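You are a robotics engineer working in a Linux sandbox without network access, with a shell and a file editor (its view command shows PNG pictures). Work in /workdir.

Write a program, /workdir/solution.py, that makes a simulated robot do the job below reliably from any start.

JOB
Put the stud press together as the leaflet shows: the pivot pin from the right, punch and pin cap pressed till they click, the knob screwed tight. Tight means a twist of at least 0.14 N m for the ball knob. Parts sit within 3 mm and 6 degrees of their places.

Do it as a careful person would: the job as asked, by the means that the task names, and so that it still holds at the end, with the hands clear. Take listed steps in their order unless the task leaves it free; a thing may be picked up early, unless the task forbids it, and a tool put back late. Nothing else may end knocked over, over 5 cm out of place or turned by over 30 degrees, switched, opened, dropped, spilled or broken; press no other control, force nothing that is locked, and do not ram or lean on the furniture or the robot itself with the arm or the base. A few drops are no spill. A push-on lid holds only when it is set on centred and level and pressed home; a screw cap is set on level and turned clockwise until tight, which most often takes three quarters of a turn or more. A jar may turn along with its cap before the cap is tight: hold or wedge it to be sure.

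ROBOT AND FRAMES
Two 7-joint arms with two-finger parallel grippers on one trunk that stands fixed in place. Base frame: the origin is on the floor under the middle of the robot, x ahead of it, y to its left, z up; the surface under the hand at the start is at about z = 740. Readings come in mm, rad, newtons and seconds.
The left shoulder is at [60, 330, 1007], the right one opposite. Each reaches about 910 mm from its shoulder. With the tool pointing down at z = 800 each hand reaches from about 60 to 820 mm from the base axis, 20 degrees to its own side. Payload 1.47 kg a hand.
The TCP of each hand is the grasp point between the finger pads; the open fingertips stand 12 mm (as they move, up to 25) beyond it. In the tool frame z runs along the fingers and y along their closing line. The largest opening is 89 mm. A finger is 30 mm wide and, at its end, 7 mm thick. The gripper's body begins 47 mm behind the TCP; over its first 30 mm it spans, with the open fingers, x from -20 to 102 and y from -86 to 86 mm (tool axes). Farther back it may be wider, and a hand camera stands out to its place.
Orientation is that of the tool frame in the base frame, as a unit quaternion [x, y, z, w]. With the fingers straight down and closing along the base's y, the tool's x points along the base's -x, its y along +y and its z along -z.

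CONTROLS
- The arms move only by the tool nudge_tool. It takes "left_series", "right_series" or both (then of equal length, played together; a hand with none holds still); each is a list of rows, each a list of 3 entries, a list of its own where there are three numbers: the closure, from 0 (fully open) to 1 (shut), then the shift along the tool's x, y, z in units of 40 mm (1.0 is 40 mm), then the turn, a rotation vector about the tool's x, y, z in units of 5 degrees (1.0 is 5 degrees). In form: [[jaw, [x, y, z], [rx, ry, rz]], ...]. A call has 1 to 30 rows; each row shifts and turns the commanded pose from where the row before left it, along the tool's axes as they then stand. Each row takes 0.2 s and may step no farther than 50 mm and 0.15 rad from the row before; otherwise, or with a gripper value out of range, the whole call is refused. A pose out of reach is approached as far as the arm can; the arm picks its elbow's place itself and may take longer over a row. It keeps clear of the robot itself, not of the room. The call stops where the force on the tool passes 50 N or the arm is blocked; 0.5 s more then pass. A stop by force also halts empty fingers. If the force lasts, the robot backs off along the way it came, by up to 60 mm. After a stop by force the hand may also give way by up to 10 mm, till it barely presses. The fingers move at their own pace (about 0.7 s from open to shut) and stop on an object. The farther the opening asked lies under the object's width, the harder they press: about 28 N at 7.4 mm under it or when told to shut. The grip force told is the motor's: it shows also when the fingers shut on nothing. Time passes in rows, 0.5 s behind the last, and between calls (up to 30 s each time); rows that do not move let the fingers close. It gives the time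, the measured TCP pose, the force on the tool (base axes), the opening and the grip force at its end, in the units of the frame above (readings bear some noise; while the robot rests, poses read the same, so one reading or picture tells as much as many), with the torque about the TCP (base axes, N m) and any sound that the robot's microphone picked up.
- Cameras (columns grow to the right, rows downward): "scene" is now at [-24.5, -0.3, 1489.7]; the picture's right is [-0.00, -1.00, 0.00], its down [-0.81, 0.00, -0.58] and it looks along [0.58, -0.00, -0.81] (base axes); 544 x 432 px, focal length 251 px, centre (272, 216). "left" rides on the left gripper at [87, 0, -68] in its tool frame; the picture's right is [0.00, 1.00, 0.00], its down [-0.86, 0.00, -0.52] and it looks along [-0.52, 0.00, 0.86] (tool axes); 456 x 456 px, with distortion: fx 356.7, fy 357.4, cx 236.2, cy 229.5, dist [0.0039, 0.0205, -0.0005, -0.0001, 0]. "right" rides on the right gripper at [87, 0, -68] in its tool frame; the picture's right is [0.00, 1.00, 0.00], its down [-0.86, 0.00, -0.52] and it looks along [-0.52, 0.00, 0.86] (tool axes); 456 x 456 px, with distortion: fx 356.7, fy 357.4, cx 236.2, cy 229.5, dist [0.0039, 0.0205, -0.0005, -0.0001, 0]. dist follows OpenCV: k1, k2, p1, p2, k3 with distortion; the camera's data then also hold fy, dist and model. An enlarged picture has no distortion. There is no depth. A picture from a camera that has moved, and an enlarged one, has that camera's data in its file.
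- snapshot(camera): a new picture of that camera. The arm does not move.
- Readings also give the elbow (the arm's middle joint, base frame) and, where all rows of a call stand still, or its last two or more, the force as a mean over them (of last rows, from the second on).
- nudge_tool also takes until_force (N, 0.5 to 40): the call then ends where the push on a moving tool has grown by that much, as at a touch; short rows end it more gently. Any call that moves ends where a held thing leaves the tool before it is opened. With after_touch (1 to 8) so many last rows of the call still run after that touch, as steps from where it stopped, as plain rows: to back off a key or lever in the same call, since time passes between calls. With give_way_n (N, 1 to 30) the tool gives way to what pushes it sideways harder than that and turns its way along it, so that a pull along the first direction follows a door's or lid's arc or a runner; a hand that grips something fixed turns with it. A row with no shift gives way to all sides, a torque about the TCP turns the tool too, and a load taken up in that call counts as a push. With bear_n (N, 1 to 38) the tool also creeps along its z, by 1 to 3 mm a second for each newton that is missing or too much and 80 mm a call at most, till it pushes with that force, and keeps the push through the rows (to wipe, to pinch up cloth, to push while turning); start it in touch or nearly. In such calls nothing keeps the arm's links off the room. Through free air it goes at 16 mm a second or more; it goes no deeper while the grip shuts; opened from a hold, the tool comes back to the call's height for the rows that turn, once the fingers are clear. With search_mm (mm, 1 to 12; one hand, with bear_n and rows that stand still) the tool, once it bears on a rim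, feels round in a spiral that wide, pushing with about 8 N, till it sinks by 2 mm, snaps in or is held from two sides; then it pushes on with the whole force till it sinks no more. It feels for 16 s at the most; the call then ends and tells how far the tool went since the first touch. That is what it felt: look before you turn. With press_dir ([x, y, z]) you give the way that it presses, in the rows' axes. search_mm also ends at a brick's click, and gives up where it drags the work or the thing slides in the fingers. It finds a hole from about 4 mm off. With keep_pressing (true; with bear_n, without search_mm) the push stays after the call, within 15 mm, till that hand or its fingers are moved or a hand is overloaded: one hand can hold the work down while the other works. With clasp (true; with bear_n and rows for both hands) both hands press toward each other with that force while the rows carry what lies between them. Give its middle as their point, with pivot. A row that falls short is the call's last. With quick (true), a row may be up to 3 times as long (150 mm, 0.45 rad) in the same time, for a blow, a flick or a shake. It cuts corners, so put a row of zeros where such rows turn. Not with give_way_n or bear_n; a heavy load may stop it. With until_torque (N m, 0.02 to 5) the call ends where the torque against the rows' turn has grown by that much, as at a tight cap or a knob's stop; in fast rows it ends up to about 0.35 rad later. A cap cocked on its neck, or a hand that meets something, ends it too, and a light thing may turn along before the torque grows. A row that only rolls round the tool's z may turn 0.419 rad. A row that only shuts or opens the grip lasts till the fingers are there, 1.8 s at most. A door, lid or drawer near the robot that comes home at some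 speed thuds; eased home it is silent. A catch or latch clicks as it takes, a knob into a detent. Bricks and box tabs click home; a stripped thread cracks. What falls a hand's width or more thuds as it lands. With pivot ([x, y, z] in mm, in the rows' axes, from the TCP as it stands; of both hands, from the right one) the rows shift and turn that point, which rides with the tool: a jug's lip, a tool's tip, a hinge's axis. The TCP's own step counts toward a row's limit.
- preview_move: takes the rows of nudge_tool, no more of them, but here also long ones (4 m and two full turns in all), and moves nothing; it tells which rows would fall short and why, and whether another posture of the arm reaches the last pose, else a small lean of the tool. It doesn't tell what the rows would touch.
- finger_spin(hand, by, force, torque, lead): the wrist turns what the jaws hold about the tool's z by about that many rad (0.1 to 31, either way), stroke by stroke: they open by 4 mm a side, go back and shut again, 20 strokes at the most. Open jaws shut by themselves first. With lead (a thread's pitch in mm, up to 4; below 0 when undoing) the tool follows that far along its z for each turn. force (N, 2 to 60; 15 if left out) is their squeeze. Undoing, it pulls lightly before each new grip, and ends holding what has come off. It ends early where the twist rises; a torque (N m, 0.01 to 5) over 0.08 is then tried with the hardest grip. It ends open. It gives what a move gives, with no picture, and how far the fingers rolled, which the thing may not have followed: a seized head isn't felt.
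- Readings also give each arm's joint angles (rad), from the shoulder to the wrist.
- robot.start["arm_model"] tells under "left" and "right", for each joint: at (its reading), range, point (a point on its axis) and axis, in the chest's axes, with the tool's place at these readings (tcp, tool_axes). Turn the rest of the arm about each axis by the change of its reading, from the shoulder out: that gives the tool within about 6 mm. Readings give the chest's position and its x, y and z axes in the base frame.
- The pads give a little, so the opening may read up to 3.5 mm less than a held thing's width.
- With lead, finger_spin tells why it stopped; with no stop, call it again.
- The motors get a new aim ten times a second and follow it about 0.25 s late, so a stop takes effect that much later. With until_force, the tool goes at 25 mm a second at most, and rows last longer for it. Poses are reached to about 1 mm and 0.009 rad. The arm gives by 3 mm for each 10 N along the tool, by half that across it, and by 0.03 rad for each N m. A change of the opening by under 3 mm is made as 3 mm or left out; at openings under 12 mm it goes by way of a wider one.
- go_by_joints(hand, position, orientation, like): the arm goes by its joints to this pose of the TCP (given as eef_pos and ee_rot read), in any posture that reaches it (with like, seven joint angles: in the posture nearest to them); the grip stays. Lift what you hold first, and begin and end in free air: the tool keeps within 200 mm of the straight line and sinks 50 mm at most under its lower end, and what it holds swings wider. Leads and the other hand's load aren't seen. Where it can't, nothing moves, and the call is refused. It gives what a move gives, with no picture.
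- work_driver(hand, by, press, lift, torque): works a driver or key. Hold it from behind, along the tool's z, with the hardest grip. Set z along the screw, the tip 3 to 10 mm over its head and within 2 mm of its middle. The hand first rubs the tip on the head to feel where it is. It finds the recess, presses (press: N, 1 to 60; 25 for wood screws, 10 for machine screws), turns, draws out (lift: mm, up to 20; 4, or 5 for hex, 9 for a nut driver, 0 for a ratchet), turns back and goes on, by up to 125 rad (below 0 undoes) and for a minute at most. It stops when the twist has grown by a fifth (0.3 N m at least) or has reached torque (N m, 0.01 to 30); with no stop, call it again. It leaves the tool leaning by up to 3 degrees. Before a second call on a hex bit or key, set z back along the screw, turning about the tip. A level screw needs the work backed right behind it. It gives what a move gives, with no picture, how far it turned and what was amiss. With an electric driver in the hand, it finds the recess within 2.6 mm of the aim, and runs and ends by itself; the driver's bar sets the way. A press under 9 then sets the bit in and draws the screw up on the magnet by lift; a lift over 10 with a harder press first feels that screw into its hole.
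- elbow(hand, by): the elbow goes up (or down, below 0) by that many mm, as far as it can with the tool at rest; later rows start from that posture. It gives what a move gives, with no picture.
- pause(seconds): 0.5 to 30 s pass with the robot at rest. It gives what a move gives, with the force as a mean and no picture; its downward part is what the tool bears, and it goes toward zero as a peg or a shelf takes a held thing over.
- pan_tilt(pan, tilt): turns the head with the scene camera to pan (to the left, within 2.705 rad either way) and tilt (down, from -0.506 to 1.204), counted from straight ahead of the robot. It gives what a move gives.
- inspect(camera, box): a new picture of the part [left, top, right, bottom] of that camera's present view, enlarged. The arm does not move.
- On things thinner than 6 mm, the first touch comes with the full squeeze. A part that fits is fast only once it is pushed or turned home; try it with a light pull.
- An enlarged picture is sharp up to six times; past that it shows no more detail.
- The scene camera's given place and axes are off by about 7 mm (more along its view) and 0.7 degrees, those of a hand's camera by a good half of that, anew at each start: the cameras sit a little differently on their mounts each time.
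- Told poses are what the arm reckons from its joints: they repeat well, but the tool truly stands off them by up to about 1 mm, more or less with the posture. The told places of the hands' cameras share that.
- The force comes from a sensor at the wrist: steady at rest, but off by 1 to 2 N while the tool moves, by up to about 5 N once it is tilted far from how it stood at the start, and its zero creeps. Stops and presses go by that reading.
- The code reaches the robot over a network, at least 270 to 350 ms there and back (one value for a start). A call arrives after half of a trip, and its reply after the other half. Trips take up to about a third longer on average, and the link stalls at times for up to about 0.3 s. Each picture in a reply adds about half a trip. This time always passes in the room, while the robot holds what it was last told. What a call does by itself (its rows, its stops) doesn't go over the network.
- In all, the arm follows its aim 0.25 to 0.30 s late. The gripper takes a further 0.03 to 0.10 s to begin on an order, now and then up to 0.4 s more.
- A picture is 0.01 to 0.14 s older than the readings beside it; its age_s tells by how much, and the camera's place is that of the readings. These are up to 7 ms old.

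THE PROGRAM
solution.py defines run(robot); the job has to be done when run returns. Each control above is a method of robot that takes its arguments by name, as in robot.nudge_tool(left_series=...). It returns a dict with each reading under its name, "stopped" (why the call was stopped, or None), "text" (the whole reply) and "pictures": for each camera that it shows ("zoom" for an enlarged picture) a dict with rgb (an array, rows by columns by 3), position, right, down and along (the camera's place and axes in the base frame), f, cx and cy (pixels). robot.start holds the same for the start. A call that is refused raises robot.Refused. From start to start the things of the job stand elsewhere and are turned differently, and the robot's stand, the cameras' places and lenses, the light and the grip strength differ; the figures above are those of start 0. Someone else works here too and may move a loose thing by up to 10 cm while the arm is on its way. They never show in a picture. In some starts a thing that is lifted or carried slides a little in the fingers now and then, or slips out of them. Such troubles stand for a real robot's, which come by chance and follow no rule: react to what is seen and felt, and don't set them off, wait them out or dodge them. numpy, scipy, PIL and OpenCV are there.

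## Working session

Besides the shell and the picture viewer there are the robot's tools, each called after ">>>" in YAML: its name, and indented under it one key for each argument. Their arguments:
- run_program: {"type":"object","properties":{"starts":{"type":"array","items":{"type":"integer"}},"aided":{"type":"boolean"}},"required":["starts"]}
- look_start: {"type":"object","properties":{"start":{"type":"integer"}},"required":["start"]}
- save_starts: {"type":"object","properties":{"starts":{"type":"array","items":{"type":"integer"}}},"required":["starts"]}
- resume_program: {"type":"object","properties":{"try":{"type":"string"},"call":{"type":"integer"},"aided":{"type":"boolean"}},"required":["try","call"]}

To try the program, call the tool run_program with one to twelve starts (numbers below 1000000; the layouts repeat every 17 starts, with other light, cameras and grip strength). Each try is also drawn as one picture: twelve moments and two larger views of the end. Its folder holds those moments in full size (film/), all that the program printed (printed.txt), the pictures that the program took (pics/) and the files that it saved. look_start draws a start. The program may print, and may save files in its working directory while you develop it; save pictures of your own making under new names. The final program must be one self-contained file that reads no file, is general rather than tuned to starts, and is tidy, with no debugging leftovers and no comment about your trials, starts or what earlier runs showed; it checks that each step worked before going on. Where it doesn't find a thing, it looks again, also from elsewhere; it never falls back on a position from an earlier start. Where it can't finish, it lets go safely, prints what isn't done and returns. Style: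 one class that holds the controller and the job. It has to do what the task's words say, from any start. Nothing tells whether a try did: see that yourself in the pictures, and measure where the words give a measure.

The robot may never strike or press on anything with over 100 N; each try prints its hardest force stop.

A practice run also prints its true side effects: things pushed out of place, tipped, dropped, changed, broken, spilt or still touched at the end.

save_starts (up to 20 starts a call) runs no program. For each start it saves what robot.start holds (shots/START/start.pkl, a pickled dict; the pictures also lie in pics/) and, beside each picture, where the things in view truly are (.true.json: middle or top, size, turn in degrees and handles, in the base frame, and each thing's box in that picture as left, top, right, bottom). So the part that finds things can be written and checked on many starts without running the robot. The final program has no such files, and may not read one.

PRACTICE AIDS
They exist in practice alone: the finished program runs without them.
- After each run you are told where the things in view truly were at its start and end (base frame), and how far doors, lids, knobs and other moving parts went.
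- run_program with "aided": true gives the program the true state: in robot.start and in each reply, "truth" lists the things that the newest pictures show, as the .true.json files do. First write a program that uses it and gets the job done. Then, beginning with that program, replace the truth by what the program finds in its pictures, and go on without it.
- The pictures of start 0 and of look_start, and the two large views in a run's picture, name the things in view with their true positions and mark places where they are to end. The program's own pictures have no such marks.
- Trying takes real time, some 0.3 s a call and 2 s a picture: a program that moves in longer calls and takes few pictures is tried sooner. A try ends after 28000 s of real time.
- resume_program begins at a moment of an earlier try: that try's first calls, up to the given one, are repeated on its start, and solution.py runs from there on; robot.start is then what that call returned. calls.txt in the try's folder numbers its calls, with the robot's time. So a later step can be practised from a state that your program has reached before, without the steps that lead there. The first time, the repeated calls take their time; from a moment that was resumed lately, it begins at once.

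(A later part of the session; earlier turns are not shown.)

```bash
cd /workdir && cat src/a_geom.py
```

```text
"""Puts the stud press together with two arms, in the order of its leaflet.

The press and its parts are found by laying models of their edges on the cameras' pictures.  Each part is
gripped, turned over between the hands if need be, measured again in the fingers, fitted by feel and checked.

Lengths are in mm.  Everything is planned in the station frame: its origin lies on the board's top, where
the ram's axis meets it when the press is first seen; x points from the lever's knob to the fork, y to the
left and z up.  A part's own z axis is the way in which it is pushed home.
"""
import collections
import itertools
from types import SimpleNamespace

import cv2
import numpy as np
from numpy.linalg import inv, norm
from scipy.optimize import least_squares
from scipy.spatial import ConvexHull
from scipy.spatial.transform import Rotation


# ---------------------------------------------------------------- geometry

def pose(at=(0, 0, 0), turn=(0, 0, 0)):
    """A 4x4 pose from a position and a rotation vector in degrees, or a stack of such poses."""
    out = np.zeros(np.broadcast_shapes(np.shape(at), np.shape(turn))[:-1] + (4, 4))
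    out[..., :3, :3] = Rotation.from_rotvec(np.radians(turn)).as_matrix()
    out[..., :3, 3], out[..., 3, 3] = at, 1
    return out


def carry(frame, points):
    """Points moved by one pose, or by each pose of a stack."""
    return points @ np.swapaxes(frame[..., :3, :3], -1, -2) + (
        frame[:3, 3] if frame.ndim == 2 else frame[:, None, :3, 3])


def unit(vector):
    return np.asarray(vector, float) / np.maximum(norm(vector, axis=-1, keepdims=True), 1e-9)


def angle(a, b):
    """The angle between two directions, in degrees."""
    return np.degrees(np.arccos(np.clip(unit(a) @ unit(b), -1, 1)))


def realigned(old, new):
    """A round part's new pose, spun about its axis so that it differs least from the old one."""
    turn = unit(np.cross(old[:3, 2], new[:3, 2])) * angle(old[:3, 2], new[:3, 2])
    return pose(new[:3, 3], turn) @ pose(-old[:3, 3]) @ old


def box(x, y, z, frame=np.eye(4), fillet=0.0):
    """A box between the given ends along each axis."""
    ends = np.array([x, y, z], float)
    return 'box', frame @ pose(ends.mean(1)), np.r_[abs(ends[:, 1] - ends[:, 0]) / 2, fillet]


def lathe(profile, frame=np.eye(4)):
    """A body of revolution about z; its profile lists (z, radius) with z rising on the outside."""
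    return 'lathe', frame, np.array(profile, float)


def hull(corners):
    """The convex body with these corners."""
    return 'hull', np.eye(4), ConvexHull(corners)


def moved(things, frame):
    """Shapes or solids moved by a pose."""
    return [(kind, frame @ at, data) for kind, at, data in things]


def solids(shapes, frame=np.eye(4)):
    """Shapes as boxes and cylinders: (kind, pose, half sizes)."""
    out = []
    for kind, at, data in shapes:
        if kind == 'hull':
            kind, at, data = box(*zip(data.min_bound, data.max_bound), at)
        if kind == 'box':
            out.append((kind, frame @ at, data[:3]))
            continue
        for (z0, r0), (z1, r1) in zip(data, data[1:]):
            if z1 > z0 and min(r0, r1) > 0:
                middle = frame @ at
                middle[:3, 3] += middle[:3, 2] * (z0 + z1) / 2
                out.append(('cylinder', middle, np.array([min(r0, r1)] * 2 + [(z1 - z0) / 2])))
    return out


def distance(points, things, far=80.0):
    """The signed distance of each point from the nearest solid, up to far."""
    flat = points.reshape(-1, 3).astype(np.float32)
    out = np.full(len(flat), far, np.float32)
    low, high = flat.min(0) - far, flat.max(0) + far
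    for kind, at, half in things:
        reach = abs(at[:3, :3]) @ half
        if (at[:3, 3] + reach < low).any() or (at[:3, 3] - reach > high).any():
            continue
        at = at.astype(np.float32)
        x, y, z = abs(at[:3, :3].T @ flat.T - (at[:3, 3] @ at[:3, :3])[:, None])
        if kind == 'ball':
            np.minimum(out, np.sqrt(x * x + y * y + z * z) - float(half[0]), out=out)
            continue
        if kind == 'cylinder':
            x = np.sqrt(x * x + y * y)
            y = np.full_like(x, -far)
        x, y, z = x - float(half[0]), y - float(half[1]), z - float(half[2])
        outside = np.sqrt(np.maximum(x, 0) ** 2 + np.maximum(y, 0) ** 2 + np.maximum(z, 0) ** 2)
        np.minimum(out, outside + np.minimum(np.maximum(np.maximum(x, y), z), 0), out=out)
    return out.reshape(points.shape[:-1])


def skin(things, step):
    """Points on the surfaces of solids, about step apart."""
    out = []
    for kind, at, half in things:
        axes = [np.linspace(-h, h, int(2 * h / step) + 2) for h in half]
        if kind == 'box':
            grid = np.stack(np.meshgrid(*axes), -1).reshape(-1, 3)
            grid = grid[np.isclose(abs(grid), half).any(1)]
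        else:
            round_ = np.linspace(0, 2 * np.pi, max(8, int(6.3 * half[0] / step)), endpoint=False)
            grid = np.array([[half[0] * np.cos(a), half[0] * np.sin(a), z] for a in round_ for z in axes[2]])
        out.append(carry(at, grid))
    return np.vstack(out)


def cover(points, eye, things, shrink=0.3):
    """The share of the way from each point to the eye at which it leaves the last solid; 0 if it is free."""
    out = np.zeros(len(points))
    for kind, at, half in things:
        start = (points - at[:3, 3]) @ at[:3, :3]
        ray = (eye - at[:3, 3]) @ at[:3, :3] - start + 1e-7
        size = half - np.minimum(shrink, half / 2)
        low, high = (-size - start) / ray, (size - start) / ray
        near, far = np.minimum(low, high), np.maximum(low, high)
        if kind != 'box':
            n = 2 if kind == 'cylinder' else 3
            a, b = (ray[:, :n] ** 2).sum(1), (start[:, :n] * ray[:, :n]).sum(1)
            root = np.sqrt(np.maximum(b * b - a * ((start[:, :n] ** 2).sum(1) - size[0] ** 2), 0))
            near[:, :n], far[:, :n] = ((-b - root) / a)[:, None], ((-b + root) / a)[:, None]
        far = np.minimum(far.min(1), 1)
        out = np.maximum(out, far * (near.max(1) < far))
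    return out


def outline(shapes, eye, step):
    """Points and tangents of the edges and silhouettes that the shapes show to the eye."""
    points, tangents = [np.zeros((0, 3))], [np.zeros((0, 3))]

    def line(at, a, b):
        count = int(norm(b - a) / step + 0.7)
        share = (np.arange(count)[:, None] + 0.5) / max(count, 1)
        points.append(carry(at, a + share * (b - a)))
        tangents.append(np.tile(at[:3, :3] @ unit(b - a), (count, 1)))

    for kind, at, data in shapes:
        local = (eye - at[:3, 3]) @ at[:3, :3]
        if kind == 'hull':
            for (face, corner), beside in np.ndenumerate(data.neighbors):
                planes = data.equations[[face, beside]]
                if face < beside and angle(*planes[:, :3]) > 1 and (planes @ np.r_[local, 1]).max() > 0:
                    line(at, *data.points[np.delete(data.simplices[face], corner)])
            continue
        if kind == 'box':
            core, fillet = data[:3] - data[3], data[3]
            for axis, one, two in itertools.product(range(3), (-1, 1), (-1, 1)):
                sign, along = np.roll([0, one, two], axis), np.eye(3)[axis]
                facing = (sign * local > data[:3]).sum()
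                if facing:
                    out = unit(sign if facing == 2 else np.cross(along, local - sign * core))
                    middle = sign * core + out * np.sign(out @ sign) * fillet
                    line(at, middle - along * core, middle + along * core)
            continue
        slopes = unit(np.diff(data, axis=0))
        for i, (z, r) in enumerate(data):
            faces = slopes[max(i - 1, 0):i + 1]
            turn = np.linspace(0, 2 * np.pi, int(6.3 * r / step), endpoint=False)
            out = np.c_[np.cos(turn), np.sin(turn), 0 * turn]
            rim = out * r + [0, 0, z]
            front = [((out * dz - [0, 0, dr]) * (local - rim)).sum(1) > 0 for dz, dr in faces]
            smooth = len(faces) == 2 and faces[0] @ faces[1] > 0.9
            seen = front[0] ^ front[-1] if smooth else front[0] | front[-1]
            points.append(carry(at, rim[seen]))
            tangents.append(np.c_[-out[:, 1], out[:, 0], 0 * turn][seen] @ at[:3, :3].T)
        for (z0, r0), (z1, r1) in zip(data, data[1:]):
            if z1 - z0 > 2:
                cosine = (r0 + (r1 - r0) / (z1 - z0) * (local[2] - z0)) / max(norm(local[:2]), 1e-6)
                for side in (-1, 1) if abs(cosine) < 1 else ():
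                    turn = np.arctan2(local[1], local[0]) + side * np.arccos(cosine)
                    out = np.array([np.cos(turn), np.sin(turn), 0])
                    line(at, out * r0 + [0, 0, z0], out * r1 + [0, 0, z1])
    points, tangents = np.vstack(points), np.vstack(tangents)
    seen = cover(points, eye, solids(shapes), 1.2) == 0
    return points[seen], tangents[seen]


def fingertip(width):
    """How far the fingertips stand beyond the TCP at this opening."""
    return np.sqrt(55 ** 2 - (width / 2 - 9) ** 2) - 30.3


def gripper(width):
    """The two pads, and the rest of the hand, in the tool frame."""
    tip, half = fingertip(width), width / 2
    pads, rest = [], [
        box((-21, 25), (-52, 52), (-85, -46)), box((-38, 38), (-52, 52), (-165, -85)),
        box((-54, -28), (-21, 21), (-118, -80)), box((70, 109), (-13, 13), (-100, -60)),
        box((38, 88), (-6, 6), (-128, -85))]
    knuckle = 51 + 0.39 * width
    for s in (-1, 1):
        pads.append(box((-15.5, 15.5), (s * half, s * (half + 6.5)), (tip - 39, tip)))
        rest += [box((-8, 8), (s * (half + 6.5), s * (half + 13)), (tip - 39, tip - 7)),
                 box((-14, 14), (s * half, s * (half + 19)), (-48, tip - 39)),
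                 box((-7, 7), (s * (half + 19), s * knuckle), (-50 - 0.35 * width, tip - 54))]
    return pads, rest


def pointing(at, along, camera):
    """A tool pose from the fingers' direction and the side on which the camera is to ride."""
    out, across = pose(at), unit(np.cross(along, camera))
    out[:3, :3] = np.c_[np.cross(across, unit(along)), across, unit(along)]
    return out


def grasp(tilt, x, z, along=0.0):
    """A part's pose in the tool frame: the point along its axis lies at x, z between the pads."""
    return pose((x, 0, z), (0, tilt, 0)) @ pose((0, 0, -along))


# ---------------------------------------------------------------- pictures

def picture(camera, data, arms=()):
    """A view: one picture with its camera's data, the arms as they stood, and room for derived maps."""
    told = pose(data['position'])
    told[:3, :3] = Rotation.from_matrix(np.c_[data['right'], data['down'], data['along']]).as_matrix()
    rgb = cv2.GaussianBlur(np.array(data['rgb'], np.float32), (0, 0), 0.8) + 2
    return SimpleNamespace(
        camera=camera, arms=arms, told=told, rgb=rgb, image=np.sqrt(rgb * (120 / np.median(rgb))) * 16, maps={},
        f=float(data['f']), centre=np.array([data['cx'], data['cy']], np.float32) - 0.5,
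        size=np.array(rgb.shape[1::-1]))


def project(view, points):
    """The pixels of points that are given in the camera's frame."""
    return points[..., :2] / np.maximum(points[..., 2:], 1) * view.f + view.centre


def inside(view, pixels, margin=0):
    return ((pixels > margin) & (pixels < view.size - 1 - margin)).all(-1)


def sample(view, values, pixels):
    """A map's values at some pixels; the map's border stands for all that lies outside."""
    x, y = (np.clip(pixels[..., i] + 0.5, 0, view.size[i] - 1).astype(np.int32) for i in (0, 1))
    return values.reshape((-1,) + values.shape[2:]).take(y * view.size[0] + x, axis=0)


def edge_map(view, blur):
    """The edges' directions as doubled angles, spread over about blur pixels."""
    blur = 1.5 ** round(np.log(np.clip(blur, 0.7, 25)) / np.log(1.5))
    if 'edges' not in view.maps:
        x, y = (cv2.Sobel(view.image, -1, i, 1 - i, scale=1 / 8) for i in (1, 0))
        xx, yy, xy = (x * x).sum(2), (y * y).sum(2), (x * y).sum(2)
        view.maps['edges'] = np.dstack([yy - xx, -2 * xy]) / (cv2.dilate(xx + yy, np.ones((3, 3))) + 25)[..., None]
    if blur not in view.maps:
        near, wide = (cv2.GaussianBlur(view.maps['edges'], (0, 0), blur * k) for k in (1, 3))
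        spread = (near - 0.6 * wide) * 1.3 * np.hypot(1, blur)
        spread /= np.maximum(norm(spread, axis=2, keepdims=True), 1)
        spread[[0, -1]] = spread[:, [0, -1]] = 0
        view.maps[blur] = spread.astype(np.float32)
    return view.maps[blur]


def tint_map(view, colour, white):
    """How much each pixel looks like a colour, from 0 to 1."""
    key = colour, *white
    if key not in view.maps:
        r, g, b = np.log(view.rgb / white).transpose(2, 0, 1)
        sign = {'red': r - g - 0.55, 'green': np.minimum(g - r - 0.12, g - b + 0.1),
                'yellow': np.minimum(g - b - 0.68, g - r + 0.6), 'white': np.minimum(b + 0.7, b - r + 0.65),
                'black': np.minimum(-0.45 - g, 0.25 - abs(r - g)),
                'steel': np.minimum(0.27 - abs(r - g - 0.07), g - b + 0.15)}[colour]
        view.maps[key] = cv2.GaussianBlur(np.clip(sign * 5 + 0.5, 0, 1), (0, 0), 1.5)
    return view.maps[key]


def nearest_edges(view, pixels, normals, reach):
    """How far along its normal each pixel lies from an edge, and how clear that edge is."""
    steps = np.arange(-reach - 1, reach + 1.1, 0.5)
    profile = 0
    for aside in (-2, 0, 2):
        at = pixels[:, None] + normals[:, None] * steps[:, None] + normals[:, None, ::-1] * [aside, -aside]
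        profile += cv2.remap(view.image, at.astype(np.float32), None, cv2.INTER_CUBIC,
                             borderMode=cv2.BORDER_REPLICATE) / 3
    slope = norm(profile[:, 2:] - profile[:, :-2], axis=2)
    before, here, after, steps = slope[:, :-2], slope[:, 1:-1], slope[:, 2:], steps[2:-2]
    peaks = (here >= before) * (here > after) * np.minimum(here, 12)
    best = np.arange(len(pixels)), (peaks * np.exp(-1.4 * (steps / reach) ** 2)).argmax(1)
    bend = np.minimum(before - 2 * here + after, -1e-6)
    return steps[best[1]] + np.clip(0.25 * (before - after)[best] / bend[best], -0.5, 0.5), peaks[best] / 12


# ---------------------------------------------------------------- the press and its parts

UP, DOWN = np.array([0.0, 0.0, 1.0]), (180, 0, 0)
SIDE = {'left': 1, 'right': -1}
TABLE, PLINTH, HOLDER = -9.0, 21.0, 41.2  # the heights of their tops
PIVOT, LEVER_ARM, CHEEK = np.array([37.8, 0.0, 204.9]), 165.0, 14.6
BENCH_TOP = pose((0, 0, 749))  # stands for the station frame until the press has been found
WOOD = np.array([1.2, 1.0, 0.62])  # the board's colour
CAMERA = pose((87, 0, -68), (0, -31.16, 0)) @ pose(turn=(0, 0, 90))  # in the tool frame

# The press: its machined seat, guide and fork, its board with the holder, and the casting round them.
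FRAME = [
    lathe([(36.7, 17.9), (52.1, 17.9), (52.1, 5.8)]),
    lathe([(121.8, 0), (121.8, 17.9), (158.5, 17.9), (158.5, 10.8)]),
    box((21.7, 55.7), (6.1, CHEEK), (157.5, 217.4), fillet=1.2),
    box((21.7, 55.7), (-CHEEK, -6.1), (157.5, 217.4), fillet=1.2),
    lathe([(CHEEK, 4.1), (CHEEK, 0)], pose(PIVOT, (90, 0, 0))),
    lathe([(CHEEK, 4.1), (CHEEK, 0)], pose(PIVOT, (-90, 0, 0)))]
BOARD = [box((-45, 115), (-211, -179), (0, HOLDER), fillet=0.5),
         box((-135, 144.7), (-244.4, 244.4), (TABLE, 0), fillet=1.8)]
CASTING = [
    box((-105, 125), (-55.2, 55.2), (0, PLINTH), fillet=4.5), box((-28, 110), (-37, 37), (PLINTH, 36.7)),
    box((14, 62), (-14, 14), (123, 157)), box((55, 88), (-14, 14), (100, 146)),
    box((62, 103), (-14, 14), (36, 112)), box((52, 62), (-14, 14), (36, 46)),
    box((29.7, 55.7), (-6.1, 6.1), (157, 194.2)), box((48.7, 55.7), (-6.1, 6.1), (194.2, 210))]
RING = [lathe([(0, 18.5), (4.3, 18.5), (4.3, 13.3)], pose((77.8, 122.6, 0)))]

# What the arms keep off: the leaflet on its stand, the bench, and the work that lies to each side of the board.
LEAFLET = [box((0, 1), (-210, 210), (0, 297), pose((-96, 0, 0), (0, 26.8, 0))), box((-50, 97), (-210, 210), (0, 80)),
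           box((0, 80), (-210, 210), (80, 180))]
BENCH = [box((-260, 700), (-1500, 1500), (-100, TABLE))]
NEIGHBOURS = [
    box((-185, 285), (-522, -268), (TABLE, 32)), box((-170, 270), (-505, -290), (TABLE, 62)),
    box((-90, 125), (282, 478), (TABLE, 36)), box((20, 200), (-800, -560), (TABLE, 90)),
    box((230, 700), (-1200, -520), (TABLE, 280))]

# The parts in the leaflet's order, the holder's sockets, and the parts' places on the press.
SHAPES = {
    'die': [lathe([(-12, 0), (-12, 11.3), (-11.3, 12), (0, 12), (0, 6), (10.5, 6), (12, 4.6), (12, 0)])],
    'spring': [lathe([(-26, 11), (-26, 13), (0, 13), (0, 11)])],
    'ram': [lathe([(-10, 0), (-10, 13), (-9, 14), (0, 14), (0, 9.5), (84.5, 9.5), (86, 8), (86, 4.4)])],
    'punch': [lathe([(-14, 0), (-10.8, 8.9), (0, 8.9), (0, 4), (10, 4), (11, 3), (11, 0)])],
    'lever': [hull([(x, y, s * z) for x, z in ((-9.9, 1.5), (-8.9, 4.6), (-6, 10), (LEVER_ARM - 10, 10))
                    for y in (-6, 6) for s in (-1, 1)]),
              lathe([(-22, 0), (-22, 3), (-21, 4), (-10, 4), (-10, 10.3), (-8.3, 12), (10, 12), (10, 0)],
                    pose((LEVER_ARM, 0, 0))),
              lathe([(6, 4.2), (6, 0)], pose(turn=(90, 0, 0))), lathe([(6, 4.2), (6, 0)], pose(turn=(-90, 0, 0)))],
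    'pin': [lathe([(-13.3, 0), (-13.3, 9), (-12.3, 10), (0, 10), (0, 4), (30, 4), (30, 3), (40, 3), (40, 0)])],
    'cap': [lathe([(-15, 0), (-15, 7), (-13, 9), (0, 9), (0, 3.5)])],
    'knob': [lathe([(-22 - 17 * np.cos(a), 17 * np.sin(a)) for a in np.radians(range(0, 141, 20))]
                   + [(0, 11), (0, 4)])]}
COILS = [lathe([(z + dz, r) for z in np.linspace(-25, -1, 6) for dz, r in ((-0.9, 11.5), (0, 13), (0.9, 11.5))])]
SOCKETS = {'die': pose((-20, -195, HOLDER), DOWN), 'punch': pose((35, -195, HOLDER), DOWN),
           'pin': pose((90, -195, HOLDER), DOWN)}
GOALS = {
    'die': pose((0, 0, 52.1), DOWN), 'spring': pose((0, 0, 158.5), DOWN), 'ram': pose((0, 0, 184.5), DOWN),
    'punch': pose((0, 0, 98.5)), 'lever': pose(PIVOT, (0, 180, 0)),
    'pin': pose(PIVOT - [0, CHEEK, 0], (-90, 0, 0)), 'cap': pose(PIVOT + [0, CHEEK, 0], (90, 0, 0)),
    'knob': pose(PIVOT + [-LEVER_ARM, 0, 10], DOWN)}

# How far before its place each part is lined up, and which of its points a camera has to see there.
HOVER = {'die': 17, 'spring': 10, 'ram': 92, 'punch': -3.5, 'lever': 30, 'pin': 46, 'cap': 16, 'knob': 18}
WATCHED = {'die': [(0, 0, 8), (0, 0, -3)], 'spring': [(0, 0, -2), (0, 0, -13)], 'ram': [(0, 0, 15), (0, 0, 80)],
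           'punch': [(0, 0, 6)], 'lever': [(25, 0, -10), (60, 0, 0)], 'pin': [(0, 0, -3)], 'cap': [(0, 0, -3)],
           'knob': [(0, 0, -3), (0, 0, -12)]}

SPARE = 12       # how much wider than a part the fingers open on their way to it
ARM_MARGIN = 30  # the room that the robot demands between its arms
TWIST = 0.2      # N m with which the knob is tightened
PARKED = np.array([1.5, -1.3, -0.65, 2.0, -0.8, 2.2, -2.35])  # either arm's joints, with its elbow out
NO_PLAN = SimpleNamespace(cost=np.inf, path=None)

# Grips as (the part's pose in the tool frame, its width there), the preferred ones first.  A part can be
# fitted from a grip on its head; a grip on its stem serves to pass it to the other hand the right way round.
HEAD_GRIPS = {
    'die': [(grasp(*hold), 24) for hold in ((-70, -20.2, 16), (-80, -18.7, 15), (-90, -17, 15), (0, 0, 26.5),
                                            (-60, -17, 20), (60, 17, 20), (90, 17, 16))],
    'spring': [(grasp(0, x, 32), 26) for x in (0, -8, 8)]
              + [(grasp(tilt * s, 18 * s, z), 26) for tilt, z in ((90, 16), (70, 21)) for s in (-1, 1)],
    'ram': [(grasp(0, 0, 25.5), 28)],
    'punch': [(grasp(90, 18, 17.5), 17.6), (grasp(0, 0, 26.5), 17.6), (grasp(-90, -18, 17.5), 17.6)]
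             + [(grasp(65 * s, 16 * s, 21), 17.6) for s in (-1, 1)],
    'lever': [(pose((-s * x, 0, 17), (0, 0, 90 - 90 * s)), 12) for x in (75, 105, 130) for s in (-1, 1)]
             + [(pose((-x, 0, 20), (-90, 0, 0)), 20) for x in (90, 120)],
    'pin': [(grasp(0, 0, 26.5), 20)] + [(grasp(tilt * s, 17.5 * s, 17.5), 20) for tilt in (80, 90) for s in (-1, 1)],
    'cap': [(grasp(0, x, z), 18) for x in (0, -9, 9, -12, 12) for z in (31.5, 27)]
           + [(grasp(90 * s, 17.5 * s, 18.5), 18) for s in (-1, 1)],
    'knob': [(grasp(0, x, 13, -22), 34) for x in (0, -8, 8)]}
STEM_GRIPS = {
    'die': [(grasp(180, 0, 26.5), 12)],
    'ram': [(grasp(180, 0, 0, 86), 19)]
           + [(grasp(tilt * s, 0, z, along), 19)
              for tilt, z, along in ((87, 16, 36), (87, 16, 55), (135, 8, 68)) for s in (-1, 1)],
    'punch': [(grasp(180, 0, 26.5), 8)],
    'lever': [(pose((-x, 0, 20), (90, 0, 0)), 20) for x in (90, 120)],
    'pin': [(grasp(180, 0, 0, 40), 8), (grasp(80, 0, 20.2, 24), 8), (grasp(-80, 0, 20.2, 24), 8)],
    'cap': [(grasp(180, x, 18.5), 18) for x in (0, -9, 9)],
    'knob': [(grasp(-tilt, x, 16, -22), 34) for tilt in (40, 50) for x in (0, -6)]}
ALL_GRIPS = {name: STEM_GRIPS.get(name, []) + HEAD_GRIPS[name] for name in SHAPES}

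# What the eye goes by: shapes, colour, points that have this colour, and the tilts at which a thing rests.
LOOKS = {
    'press': (FRAME + CASTING[:1] + BOARD + RING, 'green', [(0, 0, 140), (20, 0, 36), (40, 10, 180)], [0]),
    'frame': (FRAME + CASTING[:1], 'green', [(0, 0, 140), (20, 0, 36), (40, 10, 180)], [0]),
    'leaflet': (LEAFLET[:1], 'white', [(-78, y, 10) for y in (-200, -100, 0, 100, 200)], [0]),
    'lever': (SHAPES['lever'], 'red', [(x, 0, 0) for x in (10, 60, 110, 150)], [180, 90, -90]),
    'knob': (SHAPES['knob'], 'black', [(0, 0, -22)], [180, 107]),
    'cap': (SHAPES['cap'], 'yellow', [(6, 0, -8), (-3, 5, -8), (-3, -5, -8)], [180, 0, 90]),
    'ram': (SHAPES['ram'], 'steel', [(0, 0, z) for z in (0, 25, 50, 77)], [0, 93, 65, 45, 180]),
    'spring': (COILS, 'steel', [(0, 0, -13)], [180, 90]),
    'die': (SHAPES['die'], 'yellow', [(0, 0, -6), (0, 0, 6)], [0, 90, 120]),
    'punch': (SHAPES['punch'], 'black', [(0, 0, -6), (0, 0, 3)], [90, 115]),
    'pin': (SHAPES['pin'], 'steel', [(0, 0, -6), (0, 0, 20)], [0, 100])}
MIDDLES = {name: np.mean(look[2], 0) for name, look in LOOKS.items()}
ROUND = [name for name in SHAPES if name != 'lever']


# ---------------------------------------------------------------- the controller and the job
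```

```bash
cd /workdir && sed -n 250,300p src/d_job.py
```

```text
        self.travel(hand, plan.path[0], plan.posture)
        self.slide(hand, plan.path[1] @ pose((0, 0, -backs[0])))
        if helper not in self.held:
            swept = [solid for tool in plan.path for solid in solids(sum(gripper(self.width(hand) + SPARE), []), tool)]
            points = np.vstack([carry(at, np.array(WATCHED[name])) for at in (self.place(name), self.goals[name])])
            self.watch(helper, points, points[0] - (self.tool(hand) @ CAMERA)[:3, 3], swept, name)
        if name == 'knob':
            self.measure('lever', self.plain, (0.5, 1.5, 0.7), (0.5, 0.5, 1), ((130, 0, -10), 62))
            self.goals[name] = pose(carry(self.parts['lever'], np.array([LEVER_ARM, 0, -10])), DOWN)
        for back, size in zip(backs, (1, 0.4)):
            if size < 1:
                self.slide(hand, self.tool_for(name, HOVER[name]) @ pose((0, 0, -back)), 8)
            shift, turn = np.multiply([(3, 1, 3), (1.5, 4, 1.5)], size)
            self.measure(name, self.plain, shift, turn, focus, 0.12 / size)
            if (angle(self.place(name)[:3, 2], self.goals[name][:3, 2]) > 13
                    or norm((self.held[hand][1] - grip)[:3, 3]) > 25):
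                raise RuntimeError(f'the {name} has moved in the fingers')
        self.slide(hand, self.tool_for(name, HOVER[name]) @ pose((0, 0, -backs[-1])), 8)

    def feel_depth(self, name):
        """Sets a part's tip on the face beside its hole, which tells how far off the hand's camera sees it."""
        hand, goal = self.holder(name), self.goals[name]
        start, beside = self.tool_for(name, HOVER[name]), pose(UP * -10)
        self.slide(hand, beside @ start)
        if not self.slide(hand, beside @ self.tool_for(name, HOVER[name] - 14), 1, until_force=2.5):
            tip = carry(self.place(name), UP * SHAPES[name][0][2][-1, 0])
            sight = tip - (self.tool(hand) @ CAMERA)[:3, 3]
            short = (goal[:3, 3] - tip) @ goal[:3, 2]
            self.put(name, pose(sight * np.clip(short, -5, 5) / (sight @ goal[:3, 2])) @ self.place(name))
        self.slide(hand, beside @ start)
        self.slide(hand, self.tool_for(name, HOVER[name]))

    def push_in(self, hand, home, axis, force, slack, pitch=0.45, mate=None):
        """Takes the tool along an axis to a pose; where it meets a rim, it tries again a little to each side.

        A mate is (hand, near, far, farther): that hand holds what the rims from near to far before home belong to,
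        and does the searching there; from far to farther the two hands take turns.
        """
        across = np.linalg.svd([axis])[2][1:]
        rim, middle, aside, tries = np.inf, np.zeros(3), np.zeros(3), 0
        while tries < 25:
            self.slide(hand, pose(aside + axis * 2.5) @ home, 1.5, until_force=force)
            short = (home[:3, 3] - self.tool(hand)[:3, 3]) @ axis
            if short < slack:
                return True
            if short < rim - 1.5:
                rim, middle, tries, rest = short, aside, 0, mate and self.tool(mate[0])
            tries += 1
            shift = pitch * np.sqrt(tries) * np.array([np.cos(2.4 * tries), np.sin(2.4 * tries)]) @ across
            shared = bool(mate) and mate[1] < rim < mate[3 - tries % 2]
            aside = middle + shift * (not shared)
```

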